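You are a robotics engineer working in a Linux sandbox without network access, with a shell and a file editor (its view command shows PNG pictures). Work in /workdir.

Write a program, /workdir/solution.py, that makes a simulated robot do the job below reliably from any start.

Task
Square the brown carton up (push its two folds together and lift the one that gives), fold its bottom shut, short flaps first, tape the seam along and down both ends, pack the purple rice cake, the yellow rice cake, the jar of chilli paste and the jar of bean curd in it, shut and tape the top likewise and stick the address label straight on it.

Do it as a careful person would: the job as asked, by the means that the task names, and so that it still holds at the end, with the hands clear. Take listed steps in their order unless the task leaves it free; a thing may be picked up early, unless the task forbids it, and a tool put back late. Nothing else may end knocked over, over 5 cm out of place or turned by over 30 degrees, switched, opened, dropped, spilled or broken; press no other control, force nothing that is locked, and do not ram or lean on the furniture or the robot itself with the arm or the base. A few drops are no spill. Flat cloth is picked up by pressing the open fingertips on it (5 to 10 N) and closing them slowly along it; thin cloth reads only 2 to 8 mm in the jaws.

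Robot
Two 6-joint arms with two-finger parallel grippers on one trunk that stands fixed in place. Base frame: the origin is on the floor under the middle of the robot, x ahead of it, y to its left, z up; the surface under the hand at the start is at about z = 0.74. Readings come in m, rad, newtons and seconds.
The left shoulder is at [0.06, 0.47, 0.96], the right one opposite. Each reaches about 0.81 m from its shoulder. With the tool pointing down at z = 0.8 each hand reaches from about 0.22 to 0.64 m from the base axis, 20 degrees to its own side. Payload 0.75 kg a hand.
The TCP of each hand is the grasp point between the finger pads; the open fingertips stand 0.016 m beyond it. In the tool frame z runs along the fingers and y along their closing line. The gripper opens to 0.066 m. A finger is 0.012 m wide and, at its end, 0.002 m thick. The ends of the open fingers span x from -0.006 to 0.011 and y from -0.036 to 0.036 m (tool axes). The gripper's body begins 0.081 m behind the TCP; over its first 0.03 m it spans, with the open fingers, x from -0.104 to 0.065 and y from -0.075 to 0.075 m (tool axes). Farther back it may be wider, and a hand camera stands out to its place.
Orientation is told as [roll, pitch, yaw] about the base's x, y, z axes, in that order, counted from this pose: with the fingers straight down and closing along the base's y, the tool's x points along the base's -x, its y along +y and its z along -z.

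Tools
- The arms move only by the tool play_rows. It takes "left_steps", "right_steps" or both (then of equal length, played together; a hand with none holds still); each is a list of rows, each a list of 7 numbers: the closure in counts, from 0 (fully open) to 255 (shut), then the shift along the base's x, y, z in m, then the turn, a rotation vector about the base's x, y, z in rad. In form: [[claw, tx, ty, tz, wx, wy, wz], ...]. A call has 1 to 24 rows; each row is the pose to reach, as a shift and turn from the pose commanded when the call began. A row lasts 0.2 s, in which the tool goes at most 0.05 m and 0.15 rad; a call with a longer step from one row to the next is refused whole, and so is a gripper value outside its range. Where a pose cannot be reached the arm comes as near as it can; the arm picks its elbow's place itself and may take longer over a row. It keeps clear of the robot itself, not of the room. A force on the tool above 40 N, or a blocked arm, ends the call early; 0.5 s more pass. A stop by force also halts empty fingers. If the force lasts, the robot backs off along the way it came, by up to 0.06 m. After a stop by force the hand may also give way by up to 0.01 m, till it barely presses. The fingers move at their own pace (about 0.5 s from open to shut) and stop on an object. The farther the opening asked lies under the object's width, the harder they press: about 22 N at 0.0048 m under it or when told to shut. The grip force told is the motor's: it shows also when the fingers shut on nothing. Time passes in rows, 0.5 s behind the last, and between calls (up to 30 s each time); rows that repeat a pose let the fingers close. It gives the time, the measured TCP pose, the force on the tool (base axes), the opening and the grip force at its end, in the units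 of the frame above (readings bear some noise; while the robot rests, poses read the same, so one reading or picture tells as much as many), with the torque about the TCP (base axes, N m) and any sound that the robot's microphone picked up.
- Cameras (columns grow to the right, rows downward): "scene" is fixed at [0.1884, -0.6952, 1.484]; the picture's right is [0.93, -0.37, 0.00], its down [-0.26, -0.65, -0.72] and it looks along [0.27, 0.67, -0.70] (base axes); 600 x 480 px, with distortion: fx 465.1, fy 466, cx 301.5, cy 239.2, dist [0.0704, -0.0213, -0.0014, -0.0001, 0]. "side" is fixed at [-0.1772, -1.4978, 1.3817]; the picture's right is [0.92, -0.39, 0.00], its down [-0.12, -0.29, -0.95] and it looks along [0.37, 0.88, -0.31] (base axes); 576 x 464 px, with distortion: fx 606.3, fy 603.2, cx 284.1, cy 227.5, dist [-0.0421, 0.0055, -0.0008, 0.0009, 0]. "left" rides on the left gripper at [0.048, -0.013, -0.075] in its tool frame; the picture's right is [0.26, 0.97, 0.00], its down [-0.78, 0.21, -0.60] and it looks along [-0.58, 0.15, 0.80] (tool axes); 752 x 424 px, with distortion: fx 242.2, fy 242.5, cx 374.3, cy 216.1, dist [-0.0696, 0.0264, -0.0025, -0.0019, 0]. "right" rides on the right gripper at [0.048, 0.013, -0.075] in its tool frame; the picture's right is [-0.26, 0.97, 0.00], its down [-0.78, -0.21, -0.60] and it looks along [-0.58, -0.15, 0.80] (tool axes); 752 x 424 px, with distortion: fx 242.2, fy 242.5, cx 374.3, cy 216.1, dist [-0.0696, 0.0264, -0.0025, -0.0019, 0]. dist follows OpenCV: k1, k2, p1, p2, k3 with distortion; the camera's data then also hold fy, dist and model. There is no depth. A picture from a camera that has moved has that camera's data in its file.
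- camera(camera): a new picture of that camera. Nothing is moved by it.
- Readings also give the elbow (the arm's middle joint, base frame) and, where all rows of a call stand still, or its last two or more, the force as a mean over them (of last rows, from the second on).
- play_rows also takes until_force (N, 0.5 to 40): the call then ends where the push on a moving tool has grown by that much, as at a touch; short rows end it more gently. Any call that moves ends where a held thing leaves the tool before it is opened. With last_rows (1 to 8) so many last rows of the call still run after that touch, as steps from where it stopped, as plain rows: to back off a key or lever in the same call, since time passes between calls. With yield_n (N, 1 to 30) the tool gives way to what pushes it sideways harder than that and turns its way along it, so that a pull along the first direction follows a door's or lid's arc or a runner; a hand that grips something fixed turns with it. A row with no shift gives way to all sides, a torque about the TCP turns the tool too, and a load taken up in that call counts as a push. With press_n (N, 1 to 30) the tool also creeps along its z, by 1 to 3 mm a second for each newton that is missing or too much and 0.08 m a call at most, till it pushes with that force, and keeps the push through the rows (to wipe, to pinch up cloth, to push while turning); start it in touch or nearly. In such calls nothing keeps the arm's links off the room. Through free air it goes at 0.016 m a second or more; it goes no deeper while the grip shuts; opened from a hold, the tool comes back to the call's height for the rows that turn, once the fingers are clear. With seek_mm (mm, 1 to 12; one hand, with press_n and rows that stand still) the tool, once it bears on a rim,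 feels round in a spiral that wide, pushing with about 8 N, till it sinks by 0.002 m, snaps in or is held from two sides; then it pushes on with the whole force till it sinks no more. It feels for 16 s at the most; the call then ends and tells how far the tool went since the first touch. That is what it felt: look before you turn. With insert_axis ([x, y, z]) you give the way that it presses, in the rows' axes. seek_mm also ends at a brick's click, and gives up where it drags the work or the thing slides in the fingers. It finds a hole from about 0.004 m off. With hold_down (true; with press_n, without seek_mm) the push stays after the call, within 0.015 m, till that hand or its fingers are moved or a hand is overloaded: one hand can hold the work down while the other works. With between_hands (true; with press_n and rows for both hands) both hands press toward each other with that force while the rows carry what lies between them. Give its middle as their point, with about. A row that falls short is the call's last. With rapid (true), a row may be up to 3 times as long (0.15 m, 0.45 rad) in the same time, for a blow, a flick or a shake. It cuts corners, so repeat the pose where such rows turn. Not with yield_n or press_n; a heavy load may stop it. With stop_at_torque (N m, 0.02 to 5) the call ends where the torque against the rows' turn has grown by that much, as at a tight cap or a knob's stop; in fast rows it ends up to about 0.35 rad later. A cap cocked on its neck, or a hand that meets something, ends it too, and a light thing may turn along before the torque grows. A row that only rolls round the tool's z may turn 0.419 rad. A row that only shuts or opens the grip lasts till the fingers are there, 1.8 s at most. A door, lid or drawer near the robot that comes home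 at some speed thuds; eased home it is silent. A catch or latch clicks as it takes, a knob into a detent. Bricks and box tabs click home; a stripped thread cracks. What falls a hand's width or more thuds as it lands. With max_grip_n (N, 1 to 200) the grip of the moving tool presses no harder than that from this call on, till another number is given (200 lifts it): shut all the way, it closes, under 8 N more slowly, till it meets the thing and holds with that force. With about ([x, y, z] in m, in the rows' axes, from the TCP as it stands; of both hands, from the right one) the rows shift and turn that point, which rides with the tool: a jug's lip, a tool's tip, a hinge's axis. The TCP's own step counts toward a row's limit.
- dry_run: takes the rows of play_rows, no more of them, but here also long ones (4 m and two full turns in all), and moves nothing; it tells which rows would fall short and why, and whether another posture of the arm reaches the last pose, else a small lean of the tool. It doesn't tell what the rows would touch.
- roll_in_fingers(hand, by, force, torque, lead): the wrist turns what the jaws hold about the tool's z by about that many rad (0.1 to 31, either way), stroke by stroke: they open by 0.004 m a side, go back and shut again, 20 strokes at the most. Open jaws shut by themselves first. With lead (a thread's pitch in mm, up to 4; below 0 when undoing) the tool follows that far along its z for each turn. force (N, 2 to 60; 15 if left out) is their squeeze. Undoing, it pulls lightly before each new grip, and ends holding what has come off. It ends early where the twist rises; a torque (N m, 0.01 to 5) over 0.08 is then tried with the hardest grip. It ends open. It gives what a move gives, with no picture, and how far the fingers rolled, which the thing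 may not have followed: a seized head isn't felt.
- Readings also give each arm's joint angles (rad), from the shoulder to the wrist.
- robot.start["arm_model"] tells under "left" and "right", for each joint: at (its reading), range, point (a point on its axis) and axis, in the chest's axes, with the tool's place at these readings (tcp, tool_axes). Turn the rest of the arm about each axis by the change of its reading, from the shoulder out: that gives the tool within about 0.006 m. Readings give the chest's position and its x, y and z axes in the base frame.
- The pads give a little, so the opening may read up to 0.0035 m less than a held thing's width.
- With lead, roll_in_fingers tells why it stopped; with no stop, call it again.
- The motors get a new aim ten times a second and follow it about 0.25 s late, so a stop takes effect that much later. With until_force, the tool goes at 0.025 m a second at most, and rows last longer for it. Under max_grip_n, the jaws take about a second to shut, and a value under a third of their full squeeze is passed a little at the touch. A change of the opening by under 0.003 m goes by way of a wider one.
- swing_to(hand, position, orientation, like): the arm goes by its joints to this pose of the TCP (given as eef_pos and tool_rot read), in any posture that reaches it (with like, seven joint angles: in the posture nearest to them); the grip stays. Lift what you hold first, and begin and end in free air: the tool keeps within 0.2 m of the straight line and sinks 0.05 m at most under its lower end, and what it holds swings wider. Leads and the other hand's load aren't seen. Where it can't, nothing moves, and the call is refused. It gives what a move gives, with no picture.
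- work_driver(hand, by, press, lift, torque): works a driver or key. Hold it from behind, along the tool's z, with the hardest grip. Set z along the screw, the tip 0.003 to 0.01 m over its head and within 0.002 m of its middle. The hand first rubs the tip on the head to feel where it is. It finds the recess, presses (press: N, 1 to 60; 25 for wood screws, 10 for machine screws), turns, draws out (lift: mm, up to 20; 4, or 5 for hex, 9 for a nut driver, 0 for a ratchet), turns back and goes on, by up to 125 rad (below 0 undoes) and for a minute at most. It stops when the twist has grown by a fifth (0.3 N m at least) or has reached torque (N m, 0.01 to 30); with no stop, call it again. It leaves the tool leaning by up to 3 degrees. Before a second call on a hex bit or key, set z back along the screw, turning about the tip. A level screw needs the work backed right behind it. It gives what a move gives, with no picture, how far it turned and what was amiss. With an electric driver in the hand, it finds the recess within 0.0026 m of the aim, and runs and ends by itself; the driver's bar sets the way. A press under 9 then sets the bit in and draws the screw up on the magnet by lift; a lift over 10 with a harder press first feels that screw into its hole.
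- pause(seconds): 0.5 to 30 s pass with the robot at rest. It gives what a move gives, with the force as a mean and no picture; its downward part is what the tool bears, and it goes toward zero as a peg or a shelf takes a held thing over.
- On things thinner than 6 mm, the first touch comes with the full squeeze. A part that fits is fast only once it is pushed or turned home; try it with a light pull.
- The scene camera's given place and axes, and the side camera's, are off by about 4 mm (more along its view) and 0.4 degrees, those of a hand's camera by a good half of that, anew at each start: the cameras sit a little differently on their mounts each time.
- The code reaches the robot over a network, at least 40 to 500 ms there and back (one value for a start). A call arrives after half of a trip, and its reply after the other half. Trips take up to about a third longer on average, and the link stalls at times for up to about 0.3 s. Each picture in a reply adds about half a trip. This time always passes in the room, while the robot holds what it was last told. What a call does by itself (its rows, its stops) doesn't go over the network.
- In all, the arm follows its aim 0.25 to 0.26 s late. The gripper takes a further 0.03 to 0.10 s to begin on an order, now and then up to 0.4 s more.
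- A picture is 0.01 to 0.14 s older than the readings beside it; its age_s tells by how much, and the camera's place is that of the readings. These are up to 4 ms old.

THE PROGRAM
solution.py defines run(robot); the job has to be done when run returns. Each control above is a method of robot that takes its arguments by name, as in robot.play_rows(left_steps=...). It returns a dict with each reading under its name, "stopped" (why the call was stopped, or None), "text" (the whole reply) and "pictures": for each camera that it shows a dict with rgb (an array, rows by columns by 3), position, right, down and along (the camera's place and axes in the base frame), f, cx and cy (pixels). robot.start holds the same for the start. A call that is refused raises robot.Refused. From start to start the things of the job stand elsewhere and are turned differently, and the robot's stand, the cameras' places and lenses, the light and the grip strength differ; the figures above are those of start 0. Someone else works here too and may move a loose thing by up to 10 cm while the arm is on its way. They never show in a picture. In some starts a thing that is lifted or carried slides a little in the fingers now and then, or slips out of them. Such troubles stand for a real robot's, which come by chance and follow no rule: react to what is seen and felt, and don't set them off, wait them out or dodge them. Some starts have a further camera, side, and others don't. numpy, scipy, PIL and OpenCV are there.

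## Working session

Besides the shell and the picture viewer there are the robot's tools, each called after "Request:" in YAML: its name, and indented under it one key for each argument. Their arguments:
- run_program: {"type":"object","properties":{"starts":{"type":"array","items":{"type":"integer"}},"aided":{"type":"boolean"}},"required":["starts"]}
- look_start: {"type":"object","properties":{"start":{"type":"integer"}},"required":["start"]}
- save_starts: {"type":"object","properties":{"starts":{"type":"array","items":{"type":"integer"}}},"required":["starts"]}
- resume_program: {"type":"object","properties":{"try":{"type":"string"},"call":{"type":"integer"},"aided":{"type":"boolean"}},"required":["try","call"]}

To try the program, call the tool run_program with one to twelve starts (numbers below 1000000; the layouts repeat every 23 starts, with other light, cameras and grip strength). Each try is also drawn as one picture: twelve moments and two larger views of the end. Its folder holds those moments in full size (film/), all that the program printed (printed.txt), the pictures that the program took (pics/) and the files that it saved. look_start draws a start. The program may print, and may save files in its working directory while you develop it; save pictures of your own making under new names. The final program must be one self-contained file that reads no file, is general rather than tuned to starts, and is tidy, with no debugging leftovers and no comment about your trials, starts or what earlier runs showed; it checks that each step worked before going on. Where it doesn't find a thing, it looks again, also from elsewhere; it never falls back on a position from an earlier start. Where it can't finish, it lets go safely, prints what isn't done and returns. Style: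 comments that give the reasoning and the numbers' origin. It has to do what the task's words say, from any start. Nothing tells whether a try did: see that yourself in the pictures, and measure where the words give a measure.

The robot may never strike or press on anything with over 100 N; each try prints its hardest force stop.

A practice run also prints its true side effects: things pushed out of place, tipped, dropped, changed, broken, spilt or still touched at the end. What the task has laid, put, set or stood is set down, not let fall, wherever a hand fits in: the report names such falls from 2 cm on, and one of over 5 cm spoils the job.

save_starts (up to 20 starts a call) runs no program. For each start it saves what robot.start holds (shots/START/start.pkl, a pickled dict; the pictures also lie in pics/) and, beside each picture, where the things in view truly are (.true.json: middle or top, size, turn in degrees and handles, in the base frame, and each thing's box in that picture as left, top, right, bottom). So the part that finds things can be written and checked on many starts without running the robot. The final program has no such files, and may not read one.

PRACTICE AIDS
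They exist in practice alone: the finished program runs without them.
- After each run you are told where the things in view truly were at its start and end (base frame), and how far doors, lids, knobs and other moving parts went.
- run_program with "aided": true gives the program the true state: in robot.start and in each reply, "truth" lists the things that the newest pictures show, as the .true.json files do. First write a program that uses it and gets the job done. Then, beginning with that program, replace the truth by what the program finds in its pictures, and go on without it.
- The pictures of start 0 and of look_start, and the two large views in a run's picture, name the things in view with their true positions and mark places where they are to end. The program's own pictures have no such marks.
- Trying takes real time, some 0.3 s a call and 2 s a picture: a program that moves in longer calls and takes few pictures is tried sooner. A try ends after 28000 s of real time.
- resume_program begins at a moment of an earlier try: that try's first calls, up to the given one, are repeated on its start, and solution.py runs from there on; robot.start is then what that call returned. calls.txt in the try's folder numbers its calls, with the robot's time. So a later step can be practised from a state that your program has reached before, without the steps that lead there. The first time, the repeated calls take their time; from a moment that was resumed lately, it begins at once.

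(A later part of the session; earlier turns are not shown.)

```bash
cd /workdir && ls && wc -l src/*.py
```

```text
dev
old
pics
runs
shots
solution.py
src
start0
summ.py
   244 src/core.py
   337 src/eyes.py
   214 src/fold.py
   173 src/goods.py
    44 src/job.py
   109 src/label.py
   147 src/motion.py
    50 src/pack.py
   204 src/room.py
   189 src/sight.py
   272 src/square.py
   264 src/tape.py
  2247 total
```

```bash
cd /workdir && cat src/header.txt && cat src/core.py && cat src/job.py
```

```text
"""Square a carton up, fold and tape its bottom, pack it, fold and tape its top and label it.

The arms are soft and their readings are off by some millimetres and degrees, so every contact is
made with a known push, and things are measured again by the hand that is about to touch them."""

import copy
import itertools

import cv2
import numpy as np
from scipy.optimize import least_squares
from scipy.spatial import ConvexHull
from scipy.spatial.transform import Rotation

# ---------------------------------------------------------------- geometry

X, Y, Z = np.eye(3)
DOWN = np.diag([-1.0, 1.0, -1.0])       # the tool's axes at roll = pitch = yaw = 0


def vec(*values):
    return np.array(values, float)


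def unit(v):
    return np.asarray(v, float) / np.linalg.norm(v)


def cos_sin(degrees):
    return np.cos(np.radians(degrees)), np.sin(np.radians(degrees))


def rot(v):
    return cv2.Rodrigues(np.asarray(v, float))[0]


def turn(axis, degrees):
    return rot(unit(axis) * np.radians(degrees))


def rotvec(R):
    return Rotation.from_matrix(R).as_rotvec()


def slerp(R0, R1, t):
    return rot(rotvec(R1 @ R0.T) * t) @ R0


def heading(v):
    return np.degrees(np.arctan2(v[1], v[0]))


def wrap(degrees, period=360):
    return (degrees + period / 2) % period - period / 2


def frame(z, x):
    """Tool axes with the fingers along z and the tool's x as near to x as may be."""
    z = unit(z)
    x = unit(x - z * (x @ z))
    return np.column_stack([x, np.cross(z, x), z])


def lean(toward, degrees):
    """The direction that is tilted from straight down toward a level direction."""
    c, s = cos_sin(degrees)
    return toward * s - Z * c


class Failed(Exception):
    """A step did not work."""


class Slipped(Failed):
    """What a hand held has left it."""


# ---------------------------------------------------------------- the arms

# Link lengths and joint ranges as robot.start["arm_model"] gives them, without its idle third joint.
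UPPER_ARM, FOREARM, HAND = vec(0.05955, 0, 0.3), 0.3, 0.1998
JOINT_LOW = vec(-3.054, -1.815, 0.035, -3.054, -1.833, -3.054)
JOINT_HIGH = vec(3.054, 1.222, 3.107, 3.054, 2.199, 3.054)
# Each joint is a spring (N m/rad) with a dead band from friction (rad), and sags under the weight
# (N) of the hand, the forearm and the upper arm: fitted to the joint readings under known loads.
STIFFNESS = vec(78, 265, 227, 55, 95, 20)
DEAD_BAND = vec(0.0038, 0.0105, 0.0095, 0.0035, 0.0033, 0.005)
LINK_WEIGHTS = vec(2.2, 8.0, 13.0)
REACH = 0.592                          # from the shoulder to the wrist, with the elbow still bent
FINGERTIP = vec(0, 0, 0.016)            # tool frame
TOE, HEEL = FINGERTIP - X * 0.006, FINGERTIP + X * 0.006        # its two corners
FULL_OPENING = 0.066


class Way:
    """Where a hand is to be: the tool point `point` at `at`, pushing with the force `push`."""

    def __init__(self, at, R, point=(0, 0, 0), push=(0, 0, 0), gap=None):
        self.R, self.point, self.push, self.gap = R, vec(*point), vec(*push), gap
        self.p = at - R @ self.point

    @property
    def at(self):
        return self.p + self.R @ self.point

    def moved(self, by=0, push=None, gap=None):
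        return Way(self.at + by, self.R, self.point, self.push if push is None else push, gap)

    def toward(self, other, t):
        """The way point at the fraction t; the tool turns about the other's tool point."""
        start = self.p + self.R @ other.point
        return Way(start + (other.at - start) * t, slerp(self.R, other.R, t), other.point,
                   self.push + (other.push - self.push) * t, other.gap)


def listed(paths):
    """{arm: way point}, {arm: [way points]} or [{arm: way point}, ...] as {arm: [way points]}."""
    if isinstance(paths, list):
        return {arm: [ways[arm] for ways in paths] for arm in paths[0]}
    return {arm: [path] if isinstance(path, Way) else path for arm, path in paths.items()}


class Arm:
    """One arm's readings, its kinematics and what it must be told to stand at a way point."""

    def __init__(self, name, start):
        self.name = name
        self.side = 1.0 if name == "left" else -1.0
        self.shoulder = vec(0.06, 0.47 * self.side, 0.96)
        self.empty()
        self.bias = np.zeros(6)                 # what the spring model misses, learnt on the way
        self.twist = 0.0                        # degrees by which the hand is found to be turned about the vertical
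        self.read(start)
        self.gap = FULL_OPENING
        self.rebase()
        # At rest the arm already hangs below its command by the sag.
        self.command = self.fk(self.q + self.sag(self.q, self.goal))[:2]
        self.slack, self.adrift = np.zeros(6), False

    def carry(self, thing, weight, centre, points):
        """Take note of a load: its weight, its centre and the points that span it, in the tool frame."""
        self.held, self.load, self.carried = thing, (weight, centre), np.column_stack([points, np.zeros(len(points))])

    def empty(self):
        self.carry(None, 0.0, np.zeros(3), np.zeros((0, 3)))

    def read(self, reply):
        self.p = vec(*reply[self.name + "_eef_pos"])
        self.R = Rotation.from_euler("xyz", reply[self.name + "_tool_rot"]).as_matrix() @ DOWN
        self.force = vec(*reply[self.name + "_wrist_force"])
        self.torque = vec(*reply[self.name + "_wrist_torque"])
        self.width = reply[self.name + "_grip_width"]
        joints = np.delete(reply[self.name + "_joint angles"], 2)
        self.q = self.nearest(self.p, self.R, joints, margin=-0.1)
        if self.q is None or np.abs(self.q - joints).max() > 0.05:
            self.q = joints

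    def rebase(self):
        """After a stop the command lies near the measured pose; the next free move tells how near."""
        self.command, self.adrift = (self.p, self.R), True
        self.goal, self.q_goal = Way(self.p, self.R), self.q
        self.slack = np.clip(-self.sag(self.q, self.goal), -DEAD_BAND, DEAD_BAND)

    def point(self, local):
        return self.p + self.R @ local

    def behind(self):
        """By how much the hand has stayed behind its way point."""
        return self.goal.at - self.point(self.goal.point)

    def fk(self, q):
        """TCP, tool axes, the joints' places and the joints' axes."""
        s = -self.side
        R0 = rot(Z * s * q[0])
        R1 = R0 @ rot(Y * q[1])
        R2 = R1 @ rot(Y * q[2])
        R3 = R2 @ rot(Z * s * q[3])
        R = R3 @ rot(Y * q[4]) @ rot(Z * s * q[5])
        elbow = self.shoulder + R1 @ UPPER_ARM
        wrist = elbow + R2[:, 2] * FOREARM
        places = np.array([self.shoulder, self.shoulder, elbow, wrist, wrist, wrist])
        axes = np.array([Z * s, R0[:, 1], R0[:, 1], R2[:, 2] * s, R3[:, 1], R[:, 2] * s])
        return wrist + R[:, 2] * HAND, R, places, axes

    def ik(self, p, R, margin=0.0):
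        """The postures (elbow up, wrist bent either way) that reach the pose."""
        s = -self.side
        w = p - R[:, 2] * HAND - self.shoulder
        upper, offset = np.linalg.norm(UPPER_ARM), np.arctan2(UPPER_ARM[0], UPPER_ARM[2])
        c = (w @ w - upper ** 2 - FOREARM ** 2) / (2 * upper * FOREARM)
        if abs(c) > 1:
            return []
        bend, swing = np.arccos(c), np.arctan2(w[1], w[0])
        q1 = np.arctan2(np.hypot(w[0], w[1]), w[2]) - offset - np.arctan2(
            FOREARM * np.sin(bend), upper + FOREARM * c)
        M = (rot(Z * swing) @ rot(Y * (q1 + bend + offset))).T @ R
        postures = [vec(s * swing, q1, bend + offset, s * np.arctan2(k * M[1, 2], k * M[0, 2]),
                        k * np.arccos(np.clip(M[2, 2], -1, 1)), s * np.arctan2(k * M[2, 1], -k * M[2, 0]))
                    for k in (1, -1)]
        # A change of the pose moves the shoulder's pitch about a third as much as the other joints.
        margin = margin * vec(1, 0.35, 1, 1, 1, 1)
        return [q for q in postures if np.all(q > JOINT_LOW + margin) and np.all(q < JOINT_HIGH - margin)]

    def nearest(self, p, R, like, margin=0.0):
        return min(self.ik(p, R, margin), key=lambda q: np.abs(q - like).sum(), default=None)

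    def posture(self, way, margin=0.0):
        """The posture with the wrist bent forward, which leaves its joints the most room."""
        for q in self.ik(way.p, way.R, margin):
            if q[4] > 1.5 * margin:
                return q
        raise Failed("the %s hand cannot reach %s" % (self.name, np.round(way.p, 3)))

    def eased(self, way):
        """The way point with the hand leant toward the shoulder, by up to 12 degrees, if the arm is too short."""
        to_wrist, to_shoulder = way.p - way.R[:, 2] * HAND - way.at, self.shoulder - way.at
        a, b = np.linalg.norm(to_wrist), np.linalg.norm(to_shoulder)
        now, needed = np.degrees(np.arccos(np.clip([to_wrist @ to_shoulder, (a * a + b * b - REACH ** 2) / 2], -a * b, a * b) / (a * b)))
        if now <= needed:
            return way
        return Way(way.at, turn(np.cross(to_wrist, to_shoulder), min(now - needed, 12)) @ way.R, way.point, way.push, way.gap)

    def sag(self, q, way):
        """How far the joints give under the arm's weight, the load and the push."""
        p, R, places, axes = self.fk(q)

        def torques(force, at):
            return np.einsum("ij,ij->i", np.cross(axes, at - places), force[None])

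        hand, fore, upper = LINK_WEIGHTS
        moment = torques(Z * hand, p) + torques(way.push, p + R @ way.point)
        moment += torques(Z * self.load[0], p + R @ self.load[1])
        moment[:3] += torques(Z * (fore - hand), places[3])[:3]
        moment[:2] += torques(Z * (upper - fore), places[2])[:2]
        return moment / STIFFNESS

    def plan(self, ways):
        """For each way point its posture, the friction's state and the pose to command."""
        q, slack, plan = self.q_goal, self.slack, []
        for way in map(self.eased, ways):
            new = self.nearest(way.p, way.R, q)
            # Near a straight wrist joints 4 and 6 may swing against each other; elsewhere a jump
            # means that a joint has run out of its range.
            if new is None or np.abs(new - q).max() > (0.7 if abs(q[4]) > 0.3 else 2.0):
                raise Failed("the %s hand cannot reach %s" % (self.name, np.round(way.p, 3)))
            slack = np.clip(slack + 4 * (new - q), -DEAD_BAND, DEAD_BAND)
            q = new
            plan.append((way, q, slack, self.fk(q + slack + self.bias + self.sag(q, way))[:2]))
        return plan
from label import *

# ---------------------------------------------------------------- the job

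STEPS = [("finding the things", Worker.survey), ("clearing the place", clear_the_place),
         ("squaring the carton up", square_up), ("standing it on its top", stand_on_its_top),
         ("folding the bottom", fold_bottom), ("taping the bottom", tape_shut), ("turning it over", turn_over),
         ("packing", pack), ("folding the top", fold_top), ("taping the top", tape_shut), ("sticking the label on", stick_label)]
TRIES = 4


def let_go(w):
    """Draw both hands back and set down what they hold."""
    w.withdraw()
    for _ in range(2):
        try:
            if w.left.held:
                set_aside(w, w.left.held, packing_pitch(w.left.held))
            if w.right.held:
                put_gun_back(w)
            return
        except (Failed, w.robot.Refused):
            w.withdraw()


def attempt(w, name, step):
    """Each step begins with a look at how things are, so after a trouble it is simply begun anew."""
    for _ in range(TRIES):
        try:
            step(w)
            return True
        except (Failed, w.robot.Refused) as trouble:
            print("Trouble with %s: %s." % (name, trouble))
            let_go(w)
    return False


def run(robot):
    w = Worker(robot)
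    for number, (name, step) in enumerate(STEPS):
        if not attempt(w, name, step):
            print("Not done: %s." % ", ".join(name for name, _ in STEPS[number:]))
            return
    print("The carton is packed, taped and labelled.")
```

```bash
cd /workdir && cat src/motion.py && cat src/room.py
```

```text
from room import *

# ---------------------------------------------------------------- moving

class Robot:
    """Moves both arms through way points, with the joints' give and friction allowed for."""

    def __init__(self, robot):
        self.robot, self.room = robot, Room()
        self.left, self.right = Arm("left", robot.start), Arm("right", robot.start)
        self.arms = (self.left, self.right)

    def read(self, reply):
        for arm in self.arms:
            arm.read(reply)

    def note(self, thing, place):
        """Take note of where a thing now is; None if it has left the table."""
        thing.place = place
        if place:
            self.room.put(thing.name, thing.shape(place))
        else:
            self.room.drop(thing.name)

    def move(self, paths, step=0.03, swing=0.1, hold=0, **options):
        """Play the paths, at most `step` m and `swing` rad a row.

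        Returns False where the robot stopped the move."""
        paths = listed(paths)
        ways = {arm: [arm.goal] for arm in paths}
        for targets in zip(*paths.values()):
            pairs = [(ways[arm][-1], target) for arm, target in zip(paths, targets)]
            count = int(np.ceil(max(max(np.linalg.norm(b.p - a.p) / step, np.linalg.norm(rotvec(b.R @ a.R.T)) / swing,
                                        np.linalg.norm(b.push - a.push) / 5, 1) for a, b in pairs)))
            for arm, (a, b) in zip(paths, pairs):
                ways[arm] += [a.toward(b, k / count) for k in range(1, count + 1)]
        plans = {arm: arm.plan(ways[arm][1:] + ways[arm][-1:] * hold) for arm in paths}
        rows = self.split_long_rows(plans)
        calls = -(-len(rows) // 24)
        for part in np.array_split(np.arange(len(rows)), calls):
            steps = {arm.name + "_steps": [] for arm in paths}
            for k in part:
                for arm, (way, _, _, (p, R)) in zip(paths, rows[k]):
                    arm.gap = arm.gap if way.gap is None else way.gap
                    steps[arm.name + "_steps"].append([float(value) for value in (
                        255 * (1 - arm.gap / FULL_OPENING), *(p - arm.command[0]), *rotvec(R @ arm.command[1].T))])
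            reply = self.robot.play_rows(**steps, **options)
            self.read(reply)
            for arm, row in zip(paths, rows[part[-1]]):
                arm.goal, arm.q_goal, arm.slack, arm.command = row
            if reply["stopped"]:
                for arm in self.arms:
                    arm.rebase()
            for arm in self.arms:
                # Everything that is carried is at least 0.02 m thick.
                if arm.held and arm.width < 0.008:
                    self.note(arm.held, Place(*arm.point(arm.load[1])[:2], arm.held.place.yaw))
                    arm.empty()
                    raise Slipped("the %s hand lost what it held" % arm.name)
            if reply["stopped"]:
                return False
        return True

    @staticmethod
    def split_long_rows(plans):
        """Rows for all arms, with further ones put in where the commands lie too far apart."""
        rows, before = [], [arm.command for arm in plans]
        for row in zip(*plans.values()):
            count = int(np.ceil(max(max(np.linalg.norm(p - p0) / 0.048, np.linalg.norm(rotvec(R @ R0.T)) / 0.145, 1)
                                    for (p0, R0), (_, _, _, (p, R)) in zip(before, row))))
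            for t in np.arange(1, count + 1) / count:
                rows.append([(*state, (p0 + (p - p0) * t, slerp(R0, R, t)))
                             for (p0, R0), (*state, (p, R)) in zip(before, row)])
            before = [entry[3] for entry in row]
        return rows

    def go(self, paths, within=None, **options):
        """A move through free air; with `within` (m) it is corrected until it is that near."""
        paths = listed(paths)
        if not self.move(paths, **options):
            raise Failed("a hand met something on its way")
        for arm in paths:
            if arm.adrift:
                p, R = arm.command
                arm.command, arm.adrift = (p + arm.p - arm.goal.p, arm.R @ arm.goal.R.T @ R), False
                self.move({arm: arm.goal})
        for _ in range(3 if within else 0):
            off = [arm for arm in paths if np.linalg.norm(arm.behind()) > within]
            if not off:
                break
            for arm in off:
                if np.linalg.norm(arm.p - arm.goal.p) > 0.016:
                    raise Failed("the %s hand is held up on its way" % arm.name)
                error = arm.q_goal - arm.q
                if abs(arm.q[4]) < 0.3:
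                    error[[3, 5]] = 0
                # A joint that stopped short needs a longer lead; one that overshot leads the other way.
                short = error * arm.slack > 0
                arm.bias = np.clip(arm.bias + error * np.where(short, 1.0, 0.5), -0.02, 0.02)
                arm.q_goal = arm.q_goal - error
            self.move({arm: arm.goal for arm in off})

    def grip(self, arm, gap, **options):
        self.move({arm: arm.goal.moved(gap=gap)}, hold=2, **options)

    def travel(self, ways, pace=1.0):
        """A wide move, {arm: way point}, by the joints and over whatever stands in between."""
        for arm in self.arms:
            if arm not in ways:
                self.room.put("other arm", arm_shape(arm))
        routes = {arm: self.room.route(arm, way) for arm, way in ways.items()}
        self.room.drop("other arm")
        paths = {arm: [] for arm in ways}
        for leg in range(3):
            count = int(np.ceil(max(np.abs(q[leg + 1] - q[leg]).max() for q in routes.values()) / 0.2))
            for arm, q in routes.items():
                paths[arm] += [Way(*arm.fk(between)[:2]) for between in np.linspace(q[leg], q[leg + 1], count + 1)[1:]]
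                arm.bias = np.zeros(6)
        self.go({arm: paths[arm][:-1] + [way] for arm, way in ways.items()}, step=0.045 * pace, swing=0.14 * pace)

    def bear(self, ways, reach):
        """Press on surfaces whose places are known only within `reach`, with the way points' pushes.

        A soft arm comes to rest on the surface whatever it was told, so its way point is moved to
        there until the two agree. Returns, for each arm, how far along its push the way point went."""
        shifts = dict.fromkeys(ways, 0.0)
        for _ in range(6):
            self.move({arm: way.moved(unit(way.push) * shifts[arm]) for arm, way in ways.items()}, step=0.006)
            ahead = {arm: -arm.behind() @ unit(way.push) for arm, way in ways.items()}
            shifts = {arm: shifts[arm] + ahead[arm] for arm in ways}
            if max(map(abs, shifts.values())) > reach:
                break
            if max(map(abs, ahead.values())) < 0.003:
                return shifts
        raise Failed("a hand finds nothing to bear on")

    def withdraw(self):
        """Both hands stop pushing and come back along their fingers and up; empty ones open a little first."""
        def back(arm, distance, up):
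            return Way(arm.p - arm.R[:, 2] * distance + Z * up, arm.R, gap=None if arm.held else max(arm.gap, 0.03))

        for arm in self.arms:
            for paths in ([back(arm, 0, 0)] * 3, [back(arm, 0.03, 0.01), back(arm, 0.05, 0.06)]):
                try:
                    self.move({arm: paths}, step=0.015)
                except Failed:
                    break
from sight import *

# Sizes in m, from the things' outlines in the pictures.
TABLE = 0.74
LENGTH, WIDTH, HEIGHT, FLAP, BOARD = 0.24, 0.17, 0.111, 0.086, 0.0035
FLAT = vec(LENGTH + WIDTH + 0.003, HEIGHT + 2 * FLAP, 0.01)
UPSIDE_DOWN, UPRIGHT = HEIGHT + FLAP, HEIGHT + BOARD      # the height of the rim above the table
JAR_RADIUS, JAR_HEIGHT = 0.026, 0.058
CAKE = vec(0.123, 0.05, 0.036)
LABEL, FEEDER = vec(0.114, 0.076, 0.001), vec(0.12, 0.112, 0.075)
# The gun's frame: x from the handle to the roller, y toward the blade, z up as it lies; the origin is
# in the middle of its outline, GUN_HEIGHT over the table.
GUN_HEIGHT = 0.029
HANDLE, ROLL, ROLLER, ROLLER_RADIUS = vec(-0.087, -0.0175, 0), vec(0.036, 0.0075, 0), vec(0.1415, -0.0505, 0), 0.012


class Place:
    """A spot on the table with axes: u along the thing, v across it to the left."""

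    def __init__(self, x, y, yaw):
        self.values, self.yaw = vec(x, y, yaw), yaw
        self.centre, self.axes = vec(x, y, TABLE), turn(Z, yaw)
        self.u, self.v = self.axes.T[:2]

    def at(self, u=0.0, v=0.0, z=0.0):
        return self.centre + self.axes @ vec(u, v, z)

    def local(self, points):
        return (points - self.centre) @ self.axes

    def moved(self, u=0.0, v=0.0, yaw=0.0):
        return Place(*self.at(u, v)[:2], self.yaw + yaw)

    def toward(self, other, t):
        return Place(*self.values + (other.values - self.values) * t)

    def near(self, other, distance, degrees):
        return np.linalg.norm(self.centre - other.centre) < distance and abs(wrap(self.yaw - other.yaw, 180)) < degrees

    def box(self, size, u=0.0, v=0.0, z=0.0):
        """A box that stands at the height z."""
        return box(self.at(u, v, z + size[2] / 2), self.axes, size)


def flat_shape(place):
    return [place.box(FLAT, z=0.004)]


def tube_shape(place, angle):
    """The carton on its side, its walls raised to the angle; the place is the middle of the lower wall."""
    c, s = cos_sin(angle)
    return [vec(*[place.at(u + top * c, v, top * s + z) for u in (-LENGTH / 2 - 0.002, LENGTH / 2 + 0.002)
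                  for v in (-FLAT[1] / 2, FLAT[1] / 2) for top, z in ((0, 0), (WIDTH, BOARD))])]


def carton_shape(place, rim, short=(), long=()):
    """The carton with the angles of its upper flaps (0 up, 90 shut), first the one at -u or -v."""
    parts = [place.box((LENGTH + BOARD, WIDTH + BOARD, rim))]
    for inward, half, size, hinge, angles in ((place.u, LENGTH / 2, WIDTH - 0.006, rim - 0.004, short),
                                              (place.v, WIDTH / 2, LENGTH - 0.002, rim, long)):
        for inward, angle in zip((inward, -inward), angles):
            along = -lean(-inward, angle)
            parts.append(box(place.at(z=hinge) - inward * half + along * FLAP / 2, frame(along, inward), (BOARD, size, FLAP)))
    return parts


def jar_shape(place):
    return [drum(place.centre, place.axes, ((0, 0.022), (0.005, JAR_RADIUS), (0.04, JAR_RADIUS), (JAR_HEIGHT, 0.025)))]


def cake_shape(place):
    """A pillow: rounded across, and thinner toward its ends."""
    c, s = cos_sin(np.arange(0, 360, 30))
    c, s = np.sign(c) * np.abs(c) ** 0.7, np.sign(s) * np.abs(s) ** 0.7
    rings = [np.column_stack([0 * c + end * u, c * across, s * up]) for end in (-1, 1)
             for u, across, up in ((0.55, 1, 1), (0.85, 0.85, 0.7), (1, 0.45, 0.2))]
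    return [place.at(z=CAKE[2] / 2) + np.vstack(rings) * CAKE / 2 @ place.axes.T]


def gun_parts():
    """Handle, roll, the tape from the roll round the roller, its tail, and the plate, in the gun's frame."""
    roll, roller = (drum(centre, np.eye(3), ((-0.024, radius), (0.024, radius)))
                    for centre, radius in ((ROLL, 0.055), (ROLLER, ROLLER_RADIUS)))
    web, tail = (np.vstack([roller, vec([x, y, -0.024], [x, y, 0.024])]) for x, y in ((0.08, 0.04), (0.131, -0.028)))
    plate = vec(*[(x, y, z) for x, y in ((-0.03, -0.03), (-0.03, 0.012), (0.15, -0.06), (0.135, -0.025))
                  for z in (-GUN_HEIGHT, -0.026)])
    return [box(HANDLE, np.eye(3), (0.133, 0.02, 0.031)), roll, web, tail, plate]


GUN = gun_parts()


def gun_shape(place):
    return [place.at(z=GUN_HEIGHT) + points @ place.axes.T for points in GUN]


def label_shape(place):
    return [place.box(LABEL, z=FEEDER[2] - LABEL[2] / 2)]


def feeder_shape(place):
    """The feeder with its label, whose middle is the place and whose free end points along -u."""
    return [place.box(FEEDER, u=0.026), *label_shape(place)]


def leaflet_shape(place):
    """The stand behind the middle of its foot: 0.41 m wide, 0.3 m long and leaning back by 30 degrees."""
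    return [vec(*[place.at(u, v, z) for u, z in ((0, 0), (0.15, 0.26), (0.17, 0)) for v in (-0.205, 0.205)])]


def separation(first, second):
    """How far apart two lists of convex parts are, at the least."""
    def beyond(part, points):
        faces = ConvexHull(part).equations
        return (points @ faces[:, :3].T + faces[:, 3]).min(axis=0).max()
    return min(max(beyond(a, b), beyond(b, a)) for a in first for b in second)


# Balls (x, y, z, radius) in the tool frame that cover the hand: its rail, its two cameras and its body.
HAND_BALLS = vec([0, -0.06, -0.1, 0.019], [0, 0.06, -0.1, 0.019], [0, -0.028, -0.105, 0.028], [0, 0.028, -0.105, 0.028],
                 [-0.087, 0, -0.116, 0.027], [-0.05, 0, -0.12, 0.02], [0.052, 0, -0.077, 0.022],
                 [0, 0, -0.14, 0.036], [0, 0, -0.2, 0.036])
# The same for a finger; its y counts from the pad.
FINGER_BALLS = vec([0.002, 0.002, 0.011, 0.006], [0, 0.005, -0.012, 0.009], [0, 0.008, -0.038, 0.015], [0, 0.01, -0.065, 0.02])
SLAB = box(vec(0, 0, 0.8575), np.eye(3), (0.41, 1.3, 0.055))      # the plate that carries both arms


def arm_shape(arm):
    """Boxes round the fingers, the hand and the forearm."""
    p, R, places, _ = arm.fk(arm.q)
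    elbow, wrist = places[2:4]
    return [box(p - R[:, 2] * 0.03, R, (0.03, 0.09, 0.09)), box(p + R @ vec(-0.02, 0, -0.145), R, (0.17, 0.15, 0.13)),
            box((elbow + wrist) / 2, frame(wrist - elbow, X + Z), (0.06, 0.06, FOREARM + 0.06))]


class Room:
    """What the arms have to keep clear of: convex parts by name."""

    def __init__(self):
        self.faces = {}
        self.put("slab", [SLAB])

    def plus(self, name, parts):
        """A copy of the room with one thing more, or in another place."""
        room = copy.copy(self)
        room.faces = dict(self.faces)
        room.put(name, parts)
        return room

    def put(self, name, parts):
        self.faces[name] = [ConvexHull(points).equations for points in parts]

    def drop(self, name):
        self.faces.pop(name, None)

    def distance(self, points, but=()):
        """How far each point is, at the least, from the nearest part."""
        return np.min([(points @ faces[:, :3].T + faces[:, 3]).max(axis=1)
                       for name, parts in self.faces.items() if name not in but for faces in parts], axis=0)

    def clearance(self, arm, q, gap=None, but=(), loaded=True):
        """The least distance between the room and the forearm, the hand or what it carries."""
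        p, R, places, _ = arm.fk(q)
        finger = FINGER_BALLS + vec(0, (arm.gap if gap is None else gap) / 2, 0, 0)
        balls = np.vstack([HAND_BALLS, finger, finger * vec(1, -1, 1, 1), arm.carried[:None if loaded else 0]])
        points = np.vstack([p + balls[:, :3] @ R.T, np.linspace(places[3], places[2], 6)[1:]])
        distance = np.minimum(self.distance(points, but), points[:, 2] - TABLE + 0.02)
        return (distance - np.append(balls[:, 3], [0.032] * 5)).min()

    def room_for(self, arm, ways, but=()):
        """The empty hand's least clearance at these way points; -1 if one is out of easy reach."""
        try:
            return min(self.clearance(arm, arm.posture(way, 0.12), way.gap, but, False) for way in ways)
        except Failed:
            return -1.0

    def route(self, arm, way, margin=0.03):
        """Postures from the arm's present one to the way point: up, across and down as far as needed."""
        start, end = arm.q_goal, arm.posture(arm.eased(way))

        def lifted(q, height):
            p, R, places, _ = arm.fk(q)
            wrist = places[3] + Z * height - arm.shoulder
            room = np.sqrt(max(0.585 ** 2 - wrist[2] ** 2, 0)) / np.hypot(*wrist[:2])
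            return arm.nearest(p + Z * height - wrist * vec(1, 1, 0) * max(1 - room, 0), R, q) if height else q

        def least(a, b):
            count = int(np.abs(b - a).max() / 0.06) + 2
            return min(self.clearance(arm, q) for q in np.linspace(a, b, count))

        def shortfall(a, b, *ends):
            """By how much the leg comes nearer to things than the margin, or than its fixed ends are."""
            return max(min([margin] + [self.clearance(arm, q) - 0.003 for q in ends]) - least(a, b), 0)

        heights = (0, 0.04, 0.08, 0.13, 0.19, 0.26)
        ups, downs = ([(h, top, shortfall(q, top, q)) for h in heights for top in [lifted(q, h)] if top is not None]
                      for q in (start, end))
        best = (np.inf, None)
        for (h0, q0, miss0), (h1, q1, miss1) in sorted(itertools.product(ups, downs), key=lambda pair: pair[0][0] + pair[1][0]):
            if miss0 + miss1 < best[0]:
                miss = miss0 + miss1 + shortfall(q0, q1, *[q for h, q in ((h0, q0), (h1, q1)) if not h])
                best = min(best, (miss + 0.002 * (h0 + h1) * (miss > 0), [start, q0, q1, end]), key=lambda entry: entry[0])
        self.miss = best[0]  # dev
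        return best[1]
```

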